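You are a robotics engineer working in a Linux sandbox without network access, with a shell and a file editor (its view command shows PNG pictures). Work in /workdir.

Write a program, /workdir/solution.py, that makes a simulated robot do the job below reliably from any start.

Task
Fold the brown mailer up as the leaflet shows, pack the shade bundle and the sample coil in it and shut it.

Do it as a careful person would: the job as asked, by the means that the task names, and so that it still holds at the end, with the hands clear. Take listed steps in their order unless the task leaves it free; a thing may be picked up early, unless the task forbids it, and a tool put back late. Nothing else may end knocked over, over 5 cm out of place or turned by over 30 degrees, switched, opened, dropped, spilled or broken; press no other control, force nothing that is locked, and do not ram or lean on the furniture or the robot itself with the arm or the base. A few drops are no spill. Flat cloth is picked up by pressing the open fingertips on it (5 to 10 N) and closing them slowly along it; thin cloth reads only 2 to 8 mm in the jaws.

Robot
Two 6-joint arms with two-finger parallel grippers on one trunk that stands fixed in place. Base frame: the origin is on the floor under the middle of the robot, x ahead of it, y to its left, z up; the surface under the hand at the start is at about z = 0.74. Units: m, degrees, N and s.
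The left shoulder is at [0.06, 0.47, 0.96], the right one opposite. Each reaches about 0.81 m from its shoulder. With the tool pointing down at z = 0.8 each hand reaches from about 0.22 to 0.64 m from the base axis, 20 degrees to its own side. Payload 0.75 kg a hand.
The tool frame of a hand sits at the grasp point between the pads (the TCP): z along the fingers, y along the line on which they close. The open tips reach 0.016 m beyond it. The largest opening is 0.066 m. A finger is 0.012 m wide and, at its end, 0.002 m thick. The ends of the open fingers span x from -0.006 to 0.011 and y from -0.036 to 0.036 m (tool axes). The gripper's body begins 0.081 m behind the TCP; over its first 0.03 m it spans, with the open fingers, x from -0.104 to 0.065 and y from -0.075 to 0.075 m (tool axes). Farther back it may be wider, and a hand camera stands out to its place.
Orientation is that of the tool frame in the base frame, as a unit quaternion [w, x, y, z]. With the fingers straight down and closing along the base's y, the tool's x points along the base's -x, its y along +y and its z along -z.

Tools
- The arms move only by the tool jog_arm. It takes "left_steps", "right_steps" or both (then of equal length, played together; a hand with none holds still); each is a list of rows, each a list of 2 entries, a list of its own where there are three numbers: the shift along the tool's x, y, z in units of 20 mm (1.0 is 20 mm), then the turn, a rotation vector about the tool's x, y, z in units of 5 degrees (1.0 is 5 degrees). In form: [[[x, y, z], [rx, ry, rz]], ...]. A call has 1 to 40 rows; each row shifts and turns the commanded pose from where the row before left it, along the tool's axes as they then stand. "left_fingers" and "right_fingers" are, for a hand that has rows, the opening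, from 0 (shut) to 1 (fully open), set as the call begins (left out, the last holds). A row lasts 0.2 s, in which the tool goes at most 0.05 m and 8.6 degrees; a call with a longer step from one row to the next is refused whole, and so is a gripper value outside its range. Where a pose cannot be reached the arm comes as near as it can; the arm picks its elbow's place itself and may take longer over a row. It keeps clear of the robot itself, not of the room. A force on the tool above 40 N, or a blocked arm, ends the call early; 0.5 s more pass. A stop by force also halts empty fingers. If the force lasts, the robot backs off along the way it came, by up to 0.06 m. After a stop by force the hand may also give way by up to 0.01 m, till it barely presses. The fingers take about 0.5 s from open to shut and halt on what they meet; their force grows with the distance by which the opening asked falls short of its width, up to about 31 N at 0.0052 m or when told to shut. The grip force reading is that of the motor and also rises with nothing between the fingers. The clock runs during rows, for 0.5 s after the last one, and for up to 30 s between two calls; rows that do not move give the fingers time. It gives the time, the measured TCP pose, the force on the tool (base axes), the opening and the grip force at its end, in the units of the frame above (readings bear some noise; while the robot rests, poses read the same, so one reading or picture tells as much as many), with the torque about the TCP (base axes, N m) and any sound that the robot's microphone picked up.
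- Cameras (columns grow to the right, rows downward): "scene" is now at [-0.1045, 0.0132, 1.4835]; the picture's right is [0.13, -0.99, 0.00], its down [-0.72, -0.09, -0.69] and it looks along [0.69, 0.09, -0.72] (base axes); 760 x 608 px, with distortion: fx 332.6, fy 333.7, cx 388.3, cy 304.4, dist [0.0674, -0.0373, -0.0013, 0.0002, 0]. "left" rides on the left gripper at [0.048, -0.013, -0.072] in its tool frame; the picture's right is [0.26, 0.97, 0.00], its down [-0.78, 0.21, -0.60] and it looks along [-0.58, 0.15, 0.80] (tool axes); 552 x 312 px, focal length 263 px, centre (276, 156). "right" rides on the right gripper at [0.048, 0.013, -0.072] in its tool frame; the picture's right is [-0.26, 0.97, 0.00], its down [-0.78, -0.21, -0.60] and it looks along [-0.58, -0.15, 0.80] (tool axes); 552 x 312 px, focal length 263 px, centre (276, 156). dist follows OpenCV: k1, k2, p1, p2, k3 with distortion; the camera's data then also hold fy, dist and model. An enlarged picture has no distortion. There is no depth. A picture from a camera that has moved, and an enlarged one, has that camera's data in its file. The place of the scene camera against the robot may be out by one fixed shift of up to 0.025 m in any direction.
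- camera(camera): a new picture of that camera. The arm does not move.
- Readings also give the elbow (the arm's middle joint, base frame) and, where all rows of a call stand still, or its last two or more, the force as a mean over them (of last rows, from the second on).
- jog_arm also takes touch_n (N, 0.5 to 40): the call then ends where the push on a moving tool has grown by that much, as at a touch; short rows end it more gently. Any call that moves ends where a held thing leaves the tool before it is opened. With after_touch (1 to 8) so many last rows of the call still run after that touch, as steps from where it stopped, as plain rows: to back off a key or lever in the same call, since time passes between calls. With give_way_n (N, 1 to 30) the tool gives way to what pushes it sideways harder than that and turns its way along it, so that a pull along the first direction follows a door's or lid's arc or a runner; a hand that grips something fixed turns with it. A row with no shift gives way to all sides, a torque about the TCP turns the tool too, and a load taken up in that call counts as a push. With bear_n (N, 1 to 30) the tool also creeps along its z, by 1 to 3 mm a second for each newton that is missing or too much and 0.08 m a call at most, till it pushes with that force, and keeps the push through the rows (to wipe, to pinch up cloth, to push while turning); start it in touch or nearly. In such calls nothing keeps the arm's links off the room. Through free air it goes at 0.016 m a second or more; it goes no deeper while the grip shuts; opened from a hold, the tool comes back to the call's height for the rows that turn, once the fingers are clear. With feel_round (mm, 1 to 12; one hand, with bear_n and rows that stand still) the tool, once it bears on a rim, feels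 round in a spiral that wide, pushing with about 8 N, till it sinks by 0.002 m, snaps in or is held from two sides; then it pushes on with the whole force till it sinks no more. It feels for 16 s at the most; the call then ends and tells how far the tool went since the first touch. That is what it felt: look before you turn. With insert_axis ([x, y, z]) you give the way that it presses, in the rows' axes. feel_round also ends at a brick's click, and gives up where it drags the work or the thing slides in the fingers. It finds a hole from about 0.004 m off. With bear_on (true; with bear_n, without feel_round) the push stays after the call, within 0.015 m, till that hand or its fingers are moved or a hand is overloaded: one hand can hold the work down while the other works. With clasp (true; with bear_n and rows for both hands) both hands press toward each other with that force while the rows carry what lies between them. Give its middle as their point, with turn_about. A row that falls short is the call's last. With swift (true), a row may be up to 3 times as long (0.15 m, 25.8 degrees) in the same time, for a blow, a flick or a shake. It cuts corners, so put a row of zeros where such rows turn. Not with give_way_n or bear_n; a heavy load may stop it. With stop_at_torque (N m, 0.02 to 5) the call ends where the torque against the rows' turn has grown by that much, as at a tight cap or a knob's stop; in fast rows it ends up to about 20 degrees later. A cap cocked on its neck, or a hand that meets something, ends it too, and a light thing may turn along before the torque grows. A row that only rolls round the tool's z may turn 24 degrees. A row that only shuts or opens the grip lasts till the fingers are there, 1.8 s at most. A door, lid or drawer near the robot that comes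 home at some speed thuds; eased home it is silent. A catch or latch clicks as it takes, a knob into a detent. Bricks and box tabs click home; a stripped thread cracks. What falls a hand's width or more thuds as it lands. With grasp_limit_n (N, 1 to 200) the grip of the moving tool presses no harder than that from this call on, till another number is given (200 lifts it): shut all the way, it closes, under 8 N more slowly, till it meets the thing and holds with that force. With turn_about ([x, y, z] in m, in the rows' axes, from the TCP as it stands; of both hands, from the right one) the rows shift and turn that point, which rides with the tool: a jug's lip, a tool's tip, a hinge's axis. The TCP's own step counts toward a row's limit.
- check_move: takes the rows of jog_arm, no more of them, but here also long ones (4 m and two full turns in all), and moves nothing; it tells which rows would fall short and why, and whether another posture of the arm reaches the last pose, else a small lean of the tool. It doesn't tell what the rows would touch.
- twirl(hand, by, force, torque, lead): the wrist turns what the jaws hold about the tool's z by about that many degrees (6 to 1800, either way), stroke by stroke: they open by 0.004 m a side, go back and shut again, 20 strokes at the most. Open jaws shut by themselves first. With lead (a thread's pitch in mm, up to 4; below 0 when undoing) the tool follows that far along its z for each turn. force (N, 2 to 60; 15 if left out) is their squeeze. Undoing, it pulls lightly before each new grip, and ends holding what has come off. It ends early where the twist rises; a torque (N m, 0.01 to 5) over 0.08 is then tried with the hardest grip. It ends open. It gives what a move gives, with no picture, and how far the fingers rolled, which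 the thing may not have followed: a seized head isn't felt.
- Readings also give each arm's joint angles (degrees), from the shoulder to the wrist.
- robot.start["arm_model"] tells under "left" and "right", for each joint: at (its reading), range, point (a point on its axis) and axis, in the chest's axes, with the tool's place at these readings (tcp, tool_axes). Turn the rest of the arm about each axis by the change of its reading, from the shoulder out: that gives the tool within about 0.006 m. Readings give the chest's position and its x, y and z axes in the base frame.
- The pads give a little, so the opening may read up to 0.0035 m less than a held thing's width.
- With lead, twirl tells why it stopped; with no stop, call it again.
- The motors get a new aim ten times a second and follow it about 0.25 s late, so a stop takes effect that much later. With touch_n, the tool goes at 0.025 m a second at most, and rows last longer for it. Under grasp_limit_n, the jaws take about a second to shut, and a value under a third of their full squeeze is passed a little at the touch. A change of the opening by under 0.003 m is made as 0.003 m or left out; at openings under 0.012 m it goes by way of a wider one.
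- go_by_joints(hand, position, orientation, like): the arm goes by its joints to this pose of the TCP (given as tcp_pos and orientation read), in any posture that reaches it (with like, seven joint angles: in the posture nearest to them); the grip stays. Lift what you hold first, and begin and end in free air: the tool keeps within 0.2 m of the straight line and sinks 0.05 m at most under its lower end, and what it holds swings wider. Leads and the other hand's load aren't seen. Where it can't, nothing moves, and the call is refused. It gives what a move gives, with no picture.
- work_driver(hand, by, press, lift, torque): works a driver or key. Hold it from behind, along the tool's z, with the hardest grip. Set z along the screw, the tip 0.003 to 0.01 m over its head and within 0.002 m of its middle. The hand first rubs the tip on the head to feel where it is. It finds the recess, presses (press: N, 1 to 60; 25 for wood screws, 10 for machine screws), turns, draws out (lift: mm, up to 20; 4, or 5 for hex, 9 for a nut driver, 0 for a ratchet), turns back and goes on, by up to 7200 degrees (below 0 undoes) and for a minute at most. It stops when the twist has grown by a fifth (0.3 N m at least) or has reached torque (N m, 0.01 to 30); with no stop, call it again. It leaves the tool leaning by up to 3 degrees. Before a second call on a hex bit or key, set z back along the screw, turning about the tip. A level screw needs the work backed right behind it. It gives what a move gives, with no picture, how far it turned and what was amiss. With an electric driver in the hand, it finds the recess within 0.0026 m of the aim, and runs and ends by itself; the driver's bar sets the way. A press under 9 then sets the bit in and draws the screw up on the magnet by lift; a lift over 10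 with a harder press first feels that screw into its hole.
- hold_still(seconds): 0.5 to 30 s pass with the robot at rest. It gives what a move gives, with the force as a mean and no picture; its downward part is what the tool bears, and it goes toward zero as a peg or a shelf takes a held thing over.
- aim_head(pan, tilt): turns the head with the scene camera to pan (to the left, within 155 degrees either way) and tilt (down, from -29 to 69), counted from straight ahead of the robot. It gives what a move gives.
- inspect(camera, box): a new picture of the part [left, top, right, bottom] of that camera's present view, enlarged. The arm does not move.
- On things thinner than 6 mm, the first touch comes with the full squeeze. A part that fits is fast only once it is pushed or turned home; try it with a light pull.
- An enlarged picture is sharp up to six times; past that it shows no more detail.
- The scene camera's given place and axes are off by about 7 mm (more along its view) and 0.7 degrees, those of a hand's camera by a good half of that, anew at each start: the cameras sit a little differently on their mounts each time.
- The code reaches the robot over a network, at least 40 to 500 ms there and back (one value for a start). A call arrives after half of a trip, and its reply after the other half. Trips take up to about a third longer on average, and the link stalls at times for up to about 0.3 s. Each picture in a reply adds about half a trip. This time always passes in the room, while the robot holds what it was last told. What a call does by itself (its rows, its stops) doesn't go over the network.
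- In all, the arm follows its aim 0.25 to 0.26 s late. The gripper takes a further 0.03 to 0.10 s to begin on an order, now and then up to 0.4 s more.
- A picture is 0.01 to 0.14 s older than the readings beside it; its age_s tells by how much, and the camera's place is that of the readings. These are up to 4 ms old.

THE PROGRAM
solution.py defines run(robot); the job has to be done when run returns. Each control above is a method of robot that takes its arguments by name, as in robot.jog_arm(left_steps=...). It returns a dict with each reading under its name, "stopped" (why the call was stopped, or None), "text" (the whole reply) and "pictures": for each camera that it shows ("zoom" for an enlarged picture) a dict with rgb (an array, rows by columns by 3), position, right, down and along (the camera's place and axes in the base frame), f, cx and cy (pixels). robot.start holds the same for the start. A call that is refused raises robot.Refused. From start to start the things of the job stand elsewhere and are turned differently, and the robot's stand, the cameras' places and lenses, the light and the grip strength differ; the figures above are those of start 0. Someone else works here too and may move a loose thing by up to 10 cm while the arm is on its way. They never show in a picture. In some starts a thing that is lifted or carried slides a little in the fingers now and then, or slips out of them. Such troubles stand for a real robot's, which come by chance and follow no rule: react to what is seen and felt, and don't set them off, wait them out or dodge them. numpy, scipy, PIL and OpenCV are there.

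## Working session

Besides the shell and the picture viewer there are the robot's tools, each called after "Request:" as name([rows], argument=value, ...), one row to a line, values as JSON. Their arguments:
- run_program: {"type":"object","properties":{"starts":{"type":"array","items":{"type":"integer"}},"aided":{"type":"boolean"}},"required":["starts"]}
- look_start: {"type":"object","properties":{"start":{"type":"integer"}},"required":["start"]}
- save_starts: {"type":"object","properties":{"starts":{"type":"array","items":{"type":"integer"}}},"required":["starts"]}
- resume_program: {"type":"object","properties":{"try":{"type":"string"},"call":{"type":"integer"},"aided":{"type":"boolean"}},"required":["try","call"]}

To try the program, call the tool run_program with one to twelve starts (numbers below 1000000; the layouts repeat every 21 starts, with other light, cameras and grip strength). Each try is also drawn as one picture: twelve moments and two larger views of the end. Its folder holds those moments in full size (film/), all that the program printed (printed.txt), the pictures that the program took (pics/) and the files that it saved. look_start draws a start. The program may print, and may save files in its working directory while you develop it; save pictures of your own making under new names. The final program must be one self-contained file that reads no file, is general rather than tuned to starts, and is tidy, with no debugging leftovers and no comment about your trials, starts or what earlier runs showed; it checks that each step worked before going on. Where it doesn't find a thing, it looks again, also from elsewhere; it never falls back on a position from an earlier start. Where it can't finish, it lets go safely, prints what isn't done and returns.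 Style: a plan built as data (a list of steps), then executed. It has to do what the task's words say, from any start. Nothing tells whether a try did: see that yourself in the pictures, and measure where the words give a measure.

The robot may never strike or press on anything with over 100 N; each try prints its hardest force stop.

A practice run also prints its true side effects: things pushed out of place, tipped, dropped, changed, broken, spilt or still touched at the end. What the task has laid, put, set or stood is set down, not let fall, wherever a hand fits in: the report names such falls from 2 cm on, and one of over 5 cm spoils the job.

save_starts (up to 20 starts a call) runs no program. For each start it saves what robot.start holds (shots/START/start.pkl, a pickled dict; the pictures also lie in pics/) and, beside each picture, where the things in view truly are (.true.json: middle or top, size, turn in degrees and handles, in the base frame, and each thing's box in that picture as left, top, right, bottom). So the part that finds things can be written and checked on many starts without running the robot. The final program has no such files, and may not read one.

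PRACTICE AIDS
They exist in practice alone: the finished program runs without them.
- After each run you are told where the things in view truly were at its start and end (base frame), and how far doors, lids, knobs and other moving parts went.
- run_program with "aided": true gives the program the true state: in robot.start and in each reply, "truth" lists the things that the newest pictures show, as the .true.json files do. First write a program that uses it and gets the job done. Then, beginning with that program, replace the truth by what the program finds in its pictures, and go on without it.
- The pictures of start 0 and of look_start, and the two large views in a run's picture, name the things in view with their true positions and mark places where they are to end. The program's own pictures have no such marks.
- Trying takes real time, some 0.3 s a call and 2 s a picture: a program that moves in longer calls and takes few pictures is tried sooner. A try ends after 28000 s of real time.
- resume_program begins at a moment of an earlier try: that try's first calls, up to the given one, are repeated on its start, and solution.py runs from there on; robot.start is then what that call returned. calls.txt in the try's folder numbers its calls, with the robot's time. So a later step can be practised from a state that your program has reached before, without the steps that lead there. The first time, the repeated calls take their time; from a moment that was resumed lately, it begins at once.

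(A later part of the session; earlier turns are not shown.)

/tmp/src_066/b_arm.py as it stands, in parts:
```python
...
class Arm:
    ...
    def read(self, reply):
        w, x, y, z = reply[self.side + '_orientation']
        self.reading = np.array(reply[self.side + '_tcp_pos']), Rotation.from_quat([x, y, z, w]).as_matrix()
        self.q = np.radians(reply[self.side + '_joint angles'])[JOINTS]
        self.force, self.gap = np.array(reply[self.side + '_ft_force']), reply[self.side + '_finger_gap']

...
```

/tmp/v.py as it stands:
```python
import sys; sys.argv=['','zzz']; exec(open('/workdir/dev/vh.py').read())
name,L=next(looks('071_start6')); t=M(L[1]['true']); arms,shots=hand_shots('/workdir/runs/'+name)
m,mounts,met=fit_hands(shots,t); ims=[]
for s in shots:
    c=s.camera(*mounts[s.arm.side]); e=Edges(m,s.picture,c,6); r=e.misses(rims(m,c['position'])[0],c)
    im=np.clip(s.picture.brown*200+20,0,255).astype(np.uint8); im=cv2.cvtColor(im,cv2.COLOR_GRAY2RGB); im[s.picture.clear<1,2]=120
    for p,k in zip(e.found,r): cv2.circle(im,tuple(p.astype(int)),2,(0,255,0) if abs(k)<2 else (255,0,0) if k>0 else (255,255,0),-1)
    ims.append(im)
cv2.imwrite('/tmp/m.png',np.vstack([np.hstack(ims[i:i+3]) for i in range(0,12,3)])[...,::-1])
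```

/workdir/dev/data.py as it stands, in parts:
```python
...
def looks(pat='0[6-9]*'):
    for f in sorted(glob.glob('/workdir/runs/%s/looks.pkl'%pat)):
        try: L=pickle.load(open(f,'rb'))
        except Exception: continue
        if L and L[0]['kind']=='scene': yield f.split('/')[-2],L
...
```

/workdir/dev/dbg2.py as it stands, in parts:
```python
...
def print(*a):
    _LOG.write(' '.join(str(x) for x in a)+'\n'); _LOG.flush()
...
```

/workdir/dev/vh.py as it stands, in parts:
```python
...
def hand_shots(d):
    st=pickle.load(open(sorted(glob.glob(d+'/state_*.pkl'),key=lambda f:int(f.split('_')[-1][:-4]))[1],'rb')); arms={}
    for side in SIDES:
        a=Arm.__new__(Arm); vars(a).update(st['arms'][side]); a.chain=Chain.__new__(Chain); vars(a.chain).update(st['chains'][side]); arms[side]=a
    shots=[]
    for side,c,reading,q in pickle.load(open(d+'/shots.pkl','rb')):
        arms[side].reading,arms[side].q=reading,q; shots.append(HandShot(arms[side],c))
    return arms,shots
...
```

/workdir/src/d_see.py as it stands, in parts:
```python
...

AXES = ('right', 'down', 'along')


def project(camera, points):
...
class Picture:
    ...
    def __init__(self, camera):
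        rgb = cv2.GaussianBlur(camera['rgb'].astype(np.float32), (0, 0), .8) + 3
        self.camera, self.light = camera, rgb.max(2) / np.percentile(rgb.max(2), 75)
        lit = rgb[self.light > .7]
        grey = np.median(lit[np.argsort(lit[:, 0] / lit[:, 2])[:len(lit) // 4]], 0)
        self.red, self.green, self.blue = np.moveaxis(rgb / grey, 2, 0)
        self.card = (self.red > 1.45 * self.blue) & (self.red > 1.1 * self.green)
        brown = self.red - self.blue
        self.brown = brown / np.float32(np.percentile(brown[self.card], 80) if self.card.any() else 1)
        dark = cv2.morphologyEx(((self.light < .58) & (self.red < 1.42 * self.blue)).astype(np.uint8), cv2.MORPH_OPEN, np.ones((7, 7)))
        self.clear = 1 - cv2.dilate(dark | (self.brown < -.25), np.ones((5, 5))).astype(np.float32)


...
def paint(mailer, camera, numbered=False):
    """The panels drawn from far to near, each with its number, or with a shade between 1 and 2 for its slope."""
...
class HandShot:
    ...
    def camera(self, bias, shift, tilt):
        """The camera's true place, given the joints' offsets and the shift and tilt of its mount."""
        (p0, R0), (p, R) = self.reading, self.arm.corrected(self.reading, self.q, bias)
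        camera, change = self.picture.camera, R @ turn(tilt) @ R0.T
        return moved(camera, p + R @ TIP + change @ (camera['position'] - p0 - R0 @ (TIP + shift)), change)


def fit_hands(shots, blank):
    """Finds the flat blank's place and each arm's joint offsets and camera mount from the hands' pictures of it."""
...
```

View /tmp/m.png

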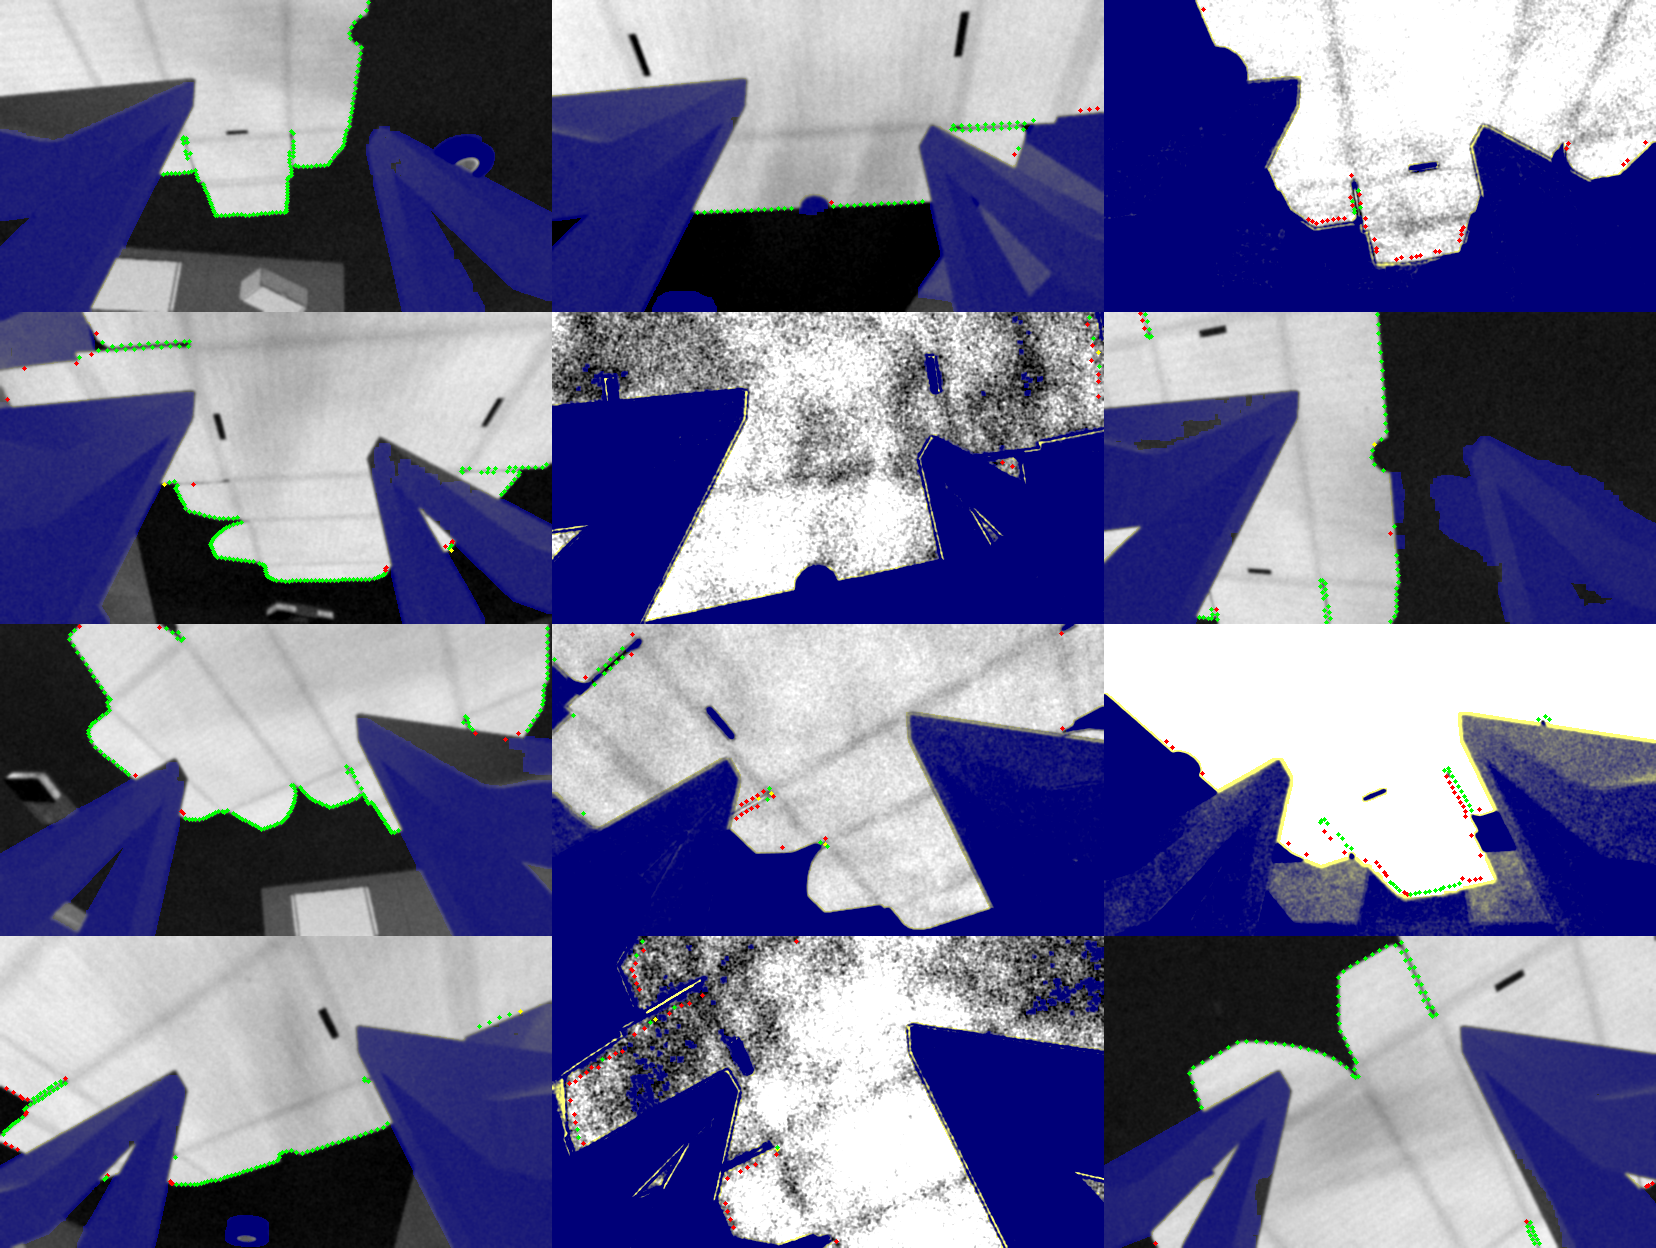

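```bash
cd /workdir && python3 - <<'E'
s=open('src/d_see.py').read()
s=s.replace('''        self.camera, self.light = camera, rgb.max(2) / np.percentile(rgb.max(2), 75)
        lit = rgb[self.light > .7]
        grey = np.median(lit[np.argsort(lit[:, 0] / lit[:, 2])[:len(lit) // 4]], 0)
        self.red, self.green, self.blue = np.moveaxis(rgb / grey, 2, 0)
''','''        rgb /= np.percentile(rgb.max(2), 75)
        self.camera, self.light = camera, rgb.max(2)
        warmth = rgb[..., 0] / rgb[..., 2]
        grey = np.median(rgb[warmth < np.percentile(warmth, 25)], 0)
        self.red, self.green, self.blue = np.moveaxis(rgb / grey * grey.mean(), 2, 0)
''')
open('src/d_see.py','w').write(s)
E
export OMP_NUM_THREADS=1; (timeout 500 python3 dev/vh.py '0[67]*' > /tmp/o1 2>&1 &  timeout 500 python3 dev/vh.py '08*' > /tmp/o2 2>&1; wait); cat /tmp/o1 /tmp/o2
```

```text
067_start1 scene -24.0   3.0  -1.0  | hands   2.6   2.0   0.4  met 0.90 1.9s cam 0.94 tipdiff [-0.5  0.8  0.6] [-0.5 -0.3  0.3]
067_start3 scene -24.0   5.0   0.0  | hands  -0.7  -5.8  -1.0  met 0.94 1.9s cam 0.93 tipdiff [-1.6  0.2 -0.2] [ 1.   0.6 -0.7]
067_start4 scene  -2.0  -5.0   0.4  | hands   1.0   1.4   0.1  met 0.95 1.9s cam 0.94 tipdiff [-0.2 -0.3  0.3] [-0.8 -1.5  0. ]
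071_start0 scene -35.0   9.0   0.0  | hands   6.1   9.1   0.5  met 0.96 1.9s cam 0.93 tipdiff [-1.9 -0.2  0.6] [-2.2 -2.1 -0.4]
071_start5 scene -18.0   3.0   0.5  | hands  -3.3   5.1   0.6  met 0.93 1.9s cam 0.93 tipdiff [-0.  -0.2 -1. ] [-0.2 -0.3 -0.8]
071_start6 scene -21.0  18.0   0.0  | hands  -6.1  -4.3  -0.2  met 0.84 2.0s cam 0.94 tipdiff [0.7 0.5 0.5] [1.  0.5 1.3]
071_start8 scene -26.0  -6.0   0.0  | hands   3.7   4.0   0.5  met 0.95 1.9s cam 0.93 tipdiff [-1.   0.2  0.4] [-1.7 -1.   0. ]
076_start10 scene -19.0   2.0  -0.9  | hands  -8.3  -0.1  -0.1  met 0.86 1.6s cam 0.93 tipdiff [ 1.7 -0.   0.7] [1.6 0.2 1.5]
076_start11 scene  -1.0  -7.0  -0.4  | hands  -7.6  -0.2  -0.1  met 0.92 1.8s cam 0.92 tipdiff [ 0.6 -0.1  0.4] [0.1 0.4 0.2]
076_start12 scene -29.0  -3.0   0.0  | hands  -3.1  -1.3   0.3  met 0.92 1.8s cam 0.94 tipdiff [1.6 0.7 0.8] [-1.1 -0.   0.6]
076_start9 scene -33.0  -1.0   0.0  | hands   1.4  -3.7  -0.7  met 0.95 1.9s cam 0.94 tipdiff [-0.6  0.1  0.1] [ 0.2 -0.6  0.4]
080_start10 scene -21.0   4.0  -0.9  | hands  -7.9  -0.2  -0.1  met 0.87 1.9s cam 0.94 tipdiff [ 1.7 -0.1  0.6] [ 1.5 -0.   1.4]
080_start11 scene  -1.0  -7.0  -0.4  | hands  -7.2  -0.1  -0.0  met 0.92 1.9s cam 0.92 tipdiff [ 0.6 -0.5  0.5] [-0.   0.5  0.2]
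080_start12 scene -29.0  -5.0  -1.0  | hands  -3.2  -0.8   0.4  met 0.92 2.0s cam 0.93 tipdiff [1.6 0.7 0.9] [-1.1 -0.2  0.6]
080_start9 scene -35.0  -1.0   0.0  | hands   1.4  -3.2  -0.7  met 0.95 1.8s cam 0.94 tipdiff [-0.9  0.1 -0. ] [ 0.3 -0.6  0.4]
085_start13 scene -22.0   9.0   0.0  | hands   4.3  -0.6  -0.9  met 0.92 1.8s cam 0.92 tipdiff [-2.4  0.3 -0.2] [ 0.3 -0.5  0.6]
085_start14 scene -22.0  -3.0  -1.9  | hands  -5.8  -5.2  -0.6  met 0.86 1.9s cam 0.90 tipdiff [-0.1  0.6  0.2] [0.3 2.5 1.2]
085_start15 scene  -1.0  -4.0  -1.0  | hands   2.1   1.5   0.1  met 0.88 1.9s cam 0.93 tipdiff [-0.5 -1.2 -0.2] [-0.5 -1.  -0.4]
085_start16 scene -38.0   3.0   1.0  | hands  -9.3   4.5   0.8  met 0.84 1.6s cam 0.92 tipdiff [ 1.4 -0.8  2.8] [-0.5 -1.1  0.1]
```

```bash
cd /workdir && sed -i 's/071_start6/085_start16/' /tmp/v.py && python3 /tmp/v.py
```

```text
(no output)
```

View /tmp/m.png

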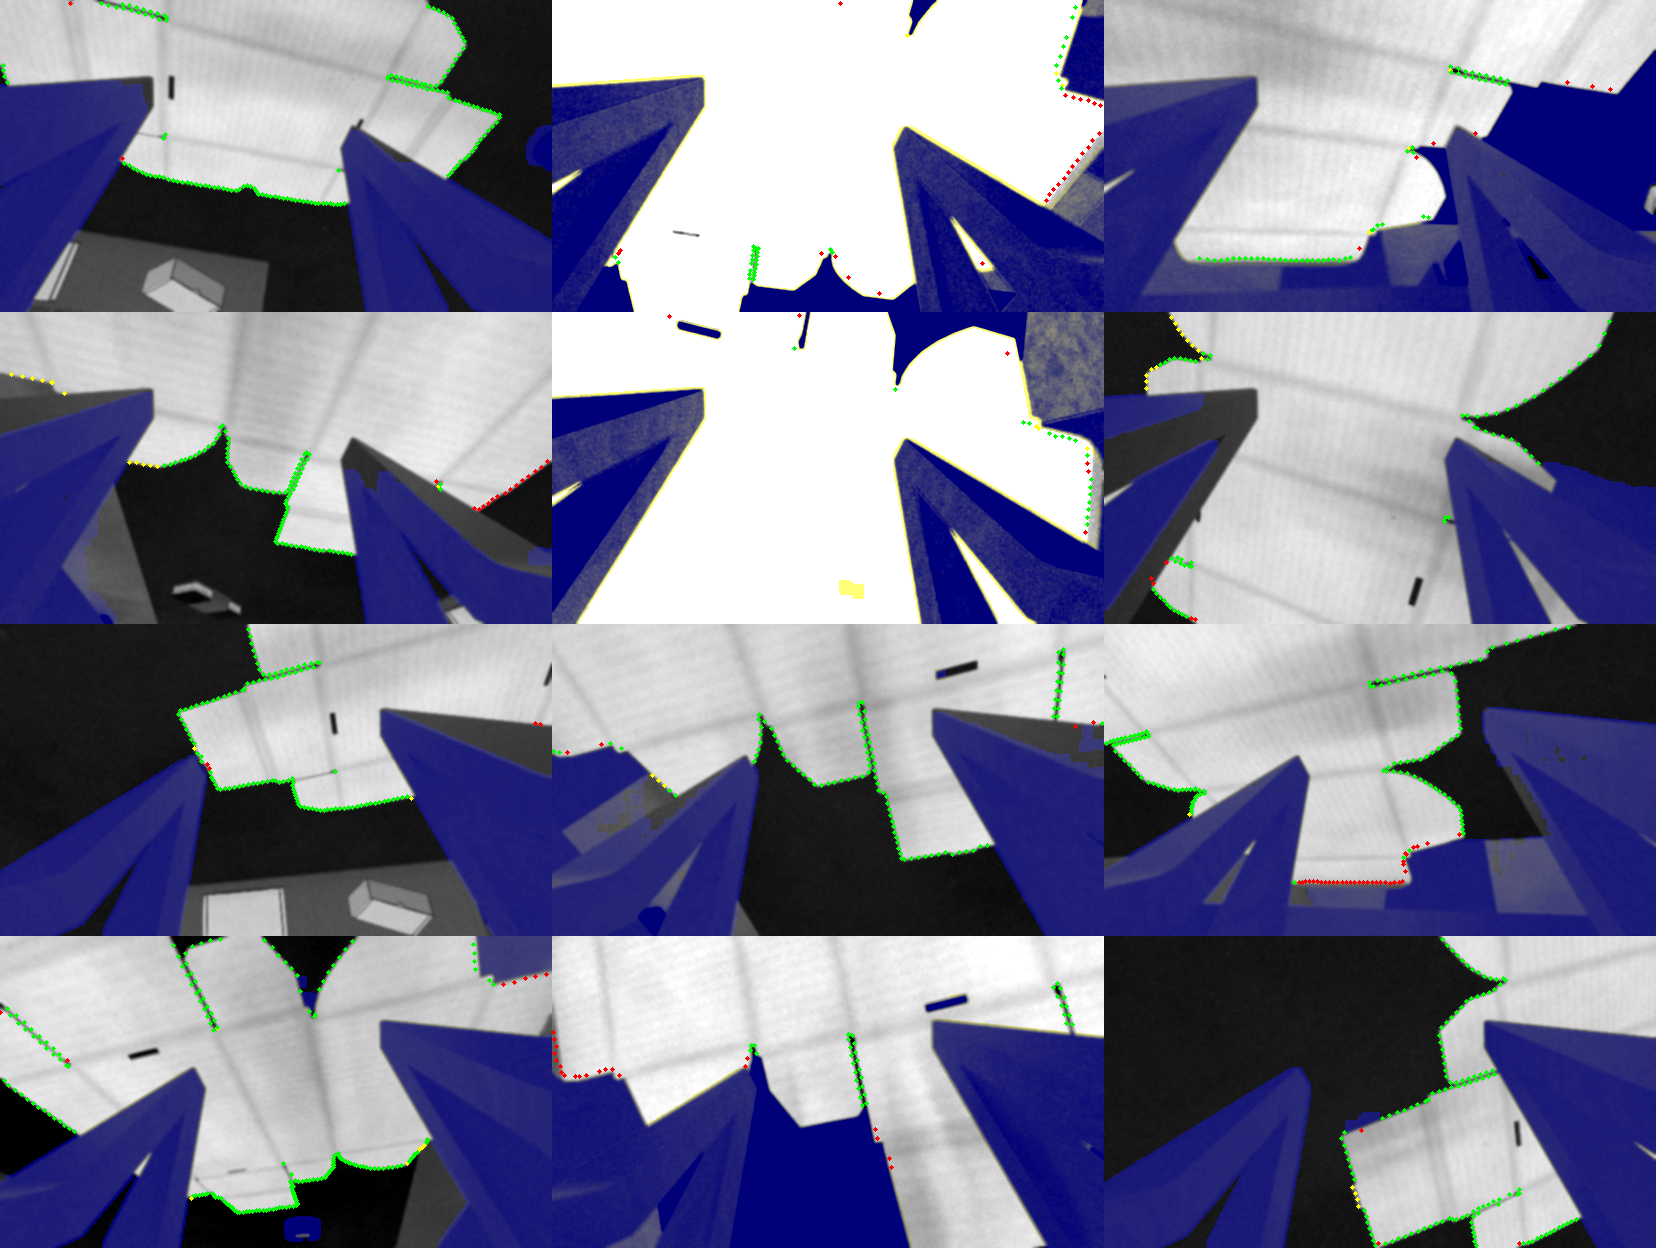

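```bash
cd /workdir && cat > /tmp/v2.py <<'E'
import sys; sys.argv=['','zzz']; exec(open('/workdir/dev/vh.py').read())
for r in('085_start16','071_start6','085_start14'):
  name,L=next(looks(r)); t=M(L[1]['true']); arms,shots=hand_shots('/workdir/runs/'+name)
  m,mounts,met=fit_hands(shots,t)
  for s in shots[:6]:
    c=s.camera(*mounts[s.arm.side]); p=paint(m,c)>0; rgb=c['rgb'].astype(float); L_=rgb.max(2)
    card=np.median(rgb[p&(L_>np.percentile(L_[p],60))],0); tab=np.median(rgb[~p&(L_>=np.percentile(L_[~p],70))],0); rob=np.median(rgb[-60:,:60].reshape(-1,3),0)
    print(r,card,tab,rob,np.array([card[0]/card[2],tab[0]/tab[2],rob[0]/rob[2]]))
E
python3 /tmp/v2.py
```

```text
085_start16 [142. 118.  84.] [113. 114. 111.] [18. 17. 14.] [1.69 1.02 1.29]
085_start16 [123. 102.  73.] [81. 81. 78.] [15. 13. 11.] [1.68 1.04 1.36]
085_start16 [121. 100.  71.] [101. 101.  98.] [13. 12. 10.] [1.7  1.03 1.3 ]
085_start16 [133. 111.  79.] [122. 122. 120.] [21. 20. 17.] [1.68 1.02 1.24]
085_start16 [130. 109.  78.] [106. 104.  98.] [18. 15. 11.] [1.67 1.08 1.64]
085_start16 [121. 101.  72.] [90. 90. 87.] [14. 12.  9.] [1.68 1.03 1.56]
071_start6 [188. 160. 118.] [142. 144. 142.] [19. 19. 17.] [1.59 1.   1.12]
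071_start6 [177. 151. 111.] [114. 117. 116.] [25. 25. 22.] [1.59 0.98 1.14]
071_start6 [180. 154. 113.] [103. 105. 105.] [26. 25. 23.] [1.59 0.98 1.13]
071_start6 [191. 163. 120.] [168. 171. 170.] [15. 15. 12.] [1.59 0.99 1.25]
071_start6 [173. 147. 109.] [93. 96. 94.] [25. 25. 22.] [1.59 0.99 1.14]
071_start6 [171. 146. 107.] [128. 130. 130.] [28. 28. 27.] [1.6  0.98 1.04]
085_start14 [194. 164. 119.] [151. 153. 150.] [17. 16. 14.] [1.63 1.01 1.21]
085_start14 [175. 148. 107.] [102. 103. 100.] [19. 18. 16.] [1.64 1.02 1.19]
085_start14 [182. 154. 113.] [61. 62. 49.] [19. 18. 15.] [1.61 1.24 1.27]
085_start14 [194. 164. 120.] [158. 159. 156.] [9. 9. 8.] [1.62 1.01 1.12]
085_start14 [171. 144. 105.] [80. 82. 60.] [21. 20. 17.] [1.63 1.33 1.24]
085_start14 [186. 157. 115.] [149. 150. 147.] [22. 21. 20.] [1.62 1.01 1.1 ]
```

```bash
cd /workdir && cat > /tmp/v2.py <<'E'
import cv2,numpy as np
np.set_printoptions(precision=2,suppress=True,linewidth=200)
for s in range(20):
    o=[]
    for c in('scene','left','right'):
        rgb=cv2.GaussianBlur(cv2.imread('/workdir/shots/%d/pics/000_%s.png'%(s,c))[...,::-1].astype(np.float32),(0,0),.8)+3
        L=rgb.max(2)/np.percentile(rgb.max(2),75); lit=rgb[L>.7]; w=lit[:,0]/lit[:,2]; g=np.median(lit[w<np.percentile(w,20)],0); k=np.median(lit[w>np.percentile(w,92)],0)
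        o+=[g[0]/g[2],g[1]/g[2],k[0]/k[2]*g[2]/g[0],k[0]/k[1]*g[1]/g[0]]
    print(s,np.array(o))
E
python3 /tmp/v2.py
```

```text
0 [0.99 1.   1.55 1.19 0.97 1.01 1.68 1.23 0.98 1.   1.69 1.22]
1 [1.01 1.03 1.58 1.19 1.03 1.03 1.67 1.22 0.98 1.02 1.67 1.21]
2 [1.16 1.07 1.62 1.2  0.99 1.01 1.69 1.23 0.96 1.   1.69 1.21]
3 [0.97 0.99 1.62 1.21 1.02 1.01 1.77 1.28 0.98 1.01 1.67 1.21]
4 [1.01 1.02 1.58 1.21 0.99 1.   1.64 1.21 0.96 1.01 1.68 1.21]
5 [1.   1.03 1.64 1.22 1.03 1.03 1.68 1.22 1.02 1.03 1.76 1.26]
6 [1.02 1.02 1.61 1.2  0.98 1.01 1.69 1.23 0.98 1.   1.67 1.21]
7 [0.99 1.   1.57 1.2  0.93 0.99 1.67 1.21 0.93 0.98 1.66 1.2 ]
8 [1.07 1.05 1.61 1.2  1.06 1.05 1.67 1.21 1.08 1.06 1.66 1.21]
9 [0.98 1.   1.63 1.2  0.99 1.01 1.66 1.21 0.9  0.97 1.68 1.21]
10 [1.   1.02 1.62 1.2  0.96 1.   1.68 1.22 1.05 1.03 1.67 1.21]
11 [0.97 1.   1.64 1.2  0.97 1.   1.65 1.21 1.06 1.04 1.69 1.22]
12 [0.95 0.98 1.62 1.21 1.02 0.99 1.67 1.22 0.95 0.97 1.66 1.21]
13 [1.01 1.02 1.59 1.2  0.95 1.01 1.66 1.21 0.96 1.   1.66 1.21]
14 [1.1  1.07 1.65 1.22 1.   1.02 1.66 1.21 1.05 1.05 1.67 1.21]
15 [0.97 0.98 1.62 1.2  0.96 0.99 1.66 1.21 0.96 0.98 1.66 1.21]
16 [0.96 1.   1.63 1.21 1.01 1.02 1.68 1.22 1.   1.02 1.66 1.21]
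17 [0.96 1.   1.65 1.22 1.   1.   1.68 1.23 0.94 0.98 1.67 1.21]
18 [1.09 1.05 1.6  1.2  1.   1.03 1.67 1.21 1.02 1.03 1.67 1.21]
19 [1.   1.01 1.61 1.21 0.98 0.99 1.7  1.22 0.97 0.99 1.7  1.23]
```

```bash
cd /workdir && python3 - <<'E'
s=open('src/d_see.py').read()
s=s.replace('''        warmth = rgb[..., 0] / rgb[..., 2]
        grey = np.median(rgb[warmth < np.percentile(warmth, 25)], 0)
''','''        lit = rgb[self.light > .7]
        grey = np.median(lit[np.argsort(lit[:, 0] / lit[:, 2])[:len(lit) // 5]], 0)
        if grey[0] > 1.25 * grey[2]:
            grey = np.median(lit, 0) / CARD_TINT
''')
s=s.replace("AXES = ('right', 'down', 'along')\n","AXES = ('right', 'down', 'along')\nCARD_TINT = np.float32([1.66, 1.37, 1])\n",1)
s=s.replace("(self.red > 1.45 * self.blue)","(self.red > 1.38 * self.blue)")
s=s.replace('''        dark = cv2.morphologyEx(((self.light < .58) & (self.red < 1.42 * self.blue)).astype(np.uint8), cv2.MORPH_OPEN, np.ones((7, 7)))
''','''        dark = (self.light < .58) & (self.red < 1.42 * self.blue) | (self.light < .2)
        dark = cv2.morphologyEx(dark.astype(np.uint8), cv2.MORPH_OPEN, np.ones((7, 7)))
''')
open('src/d_see.py','w').write(s)
E
export OMP_NUM_THREADS=1; (timeout 500 python3 dev/vh.py '0[67]*' > /tmp/o1 2>&1 &  timeout 500 python3 dev/vh.py '08*' > /tmp/o2 2>&1; wait); cat /tmp/o1 /tmp/o2; python3 /tmp/v.py
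```

```text
067_start1 scene -24.0   3.0  -1.0  | hands   2.5   2.0   0.5  met 0.95 2.2s cam 0.94 tipdiff [-0.3  0.8  0.7] [-0.9 -0.4  0.2]
067_start3 scene -24.0  -1.0   0.0  | hands  -0.8  -5.9  -1.0  met 0.95 1.8s cam 0.93 tipdiff [-1.6  0.2 -0.2] [ 1.   0.7 -0.7]
067_start4 scene  -2.0  -5.0   0.4  | hands   0.6   1.4   0.0  met 0.96 1.8s cam 0.94 tipdiff [-0.2 -0.3  0.3] [-0.6 -1.2  0.2]
071_start0 scene -35.0   9.0   0.0  | hands   6.1   9.1   0.5  met 0.96 1.7s cam 0.93 tipdiff [-1.9 -0.2  0.6] [-2.2 -2.1 -0.4]
071_start5 scene -18.0   3.0   0.5  | hands  -3.6   5.0   0.5  met 0.90 1.9s cam 0.93 tipdiff [-0.2  0.1 -1. ] [-0.1 -0.4 -0.7]
071_start6 scene -17.0  18.0   0.0  | hands  -4.6  -3.9  -0.1  met 0.87 1.9s cam 0.94 tipdiff [0.5 0.3 0.4] [0.5 0.2 0.9]
071_start8 scene -22.0  -4.0   0.0  | hands   3.5   4.2   0.4  met 0.93 1.9s cam 0.93 tipdiff [-1.1  0.2  0.4] [-1.6 -1.1  0. ]
076_start10 scene -19.0   2.0  -0.9  | hands  -7.3   0.3  -0.1  met 0.90 1.8s cam 0.93 tipdiff [1.3 0.1 0.6] [1.5 0.2 1.1]
076_start11 scene  -1.0  -9.0  -0.4  | hands  -7.3  -0.2  -0.1  met 0.95 1.8s cam 0.92 tipdiff [0.5 0.2 0.2] [0.1 0.4 0.2]
076_start12 scene -29.0  -5.0   0.0  | hands  -2.8  -1.6   0.3  met 0.93 1.8s cam 0.94 tipdiff [1.7 0.6 0.8] [-1.2 -0.1  0.6]
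076_start9 scene -33.0  -1.0   0.0  | hands   0.7  -3.6  -0.5  met 0.94 1.7s cam 0.94 tipdiff [-0.3 -0.   0.3] [ 0.  -0.6  0.4]
080_start10 scene -21.0   4.0  -0.9  | hands  -7.2   0.5  -0.1  met 0.90 1.9s cam 0.94 tipdiff [1.3 0.1 0.5] [1.4 0.2 1. ]
080_start11 scene  -1.0  -9.0  -0.4  | hands  -6.7   0.0  -0.1  met 0.94 1.9s cam 0.92 tipdiff [0.4 0.2 0.1] [0.  0.4 0.1]
080_start12 scene -29.0  -5.0  -1.0  | hands  -3.1  -1.1   0.4  met 0.92 1.9s cam 0.93 tipdiff [1.7 0.6 0.9] [-1.1 -0.2  0.6]
080_start9 scene -35.0   1.0   0.0  | hands   0.9  -3.1  -0.6  met 0.94 1.8s cam 0.94 tipdiff [-0.6 -0.1  0.2] [ 0.2 -0.6  0.4]
085_start13 scene -22.0   9.0   0.0  | hands   4.4  -0.5  -0.9  met 0.95 1.9s cam 0.92 tipdiff [-2.5  0.3 -0.2] [ 0.4 -0.6  0.4]
085_start14 scene -22.0  -3.0  -1.9  | hands  -3.6  -2.4  -0.3  met 0.94 2.1s cam 0.91 tipdiff [-0.2  0.7  0.2] [ 0.2 -0.1  0.5]
085_start15 scene  -1.0  -6.0  -1.0  | hands   4.7   0.9  -0.2  met 0.92 1.8s cam 0.94 tipdiff [-1.1 -0.4 -0.5] [-0.2 -1.1 -0.5]
085_start16 scene -38.0   3.0   1.0  | hands  -2.7   0.1   0.1  met 0.90 1.9s cam 0.91 tipdiff [-0.2  0.7  0.6] [-0.5 -1.3  0.1]
```

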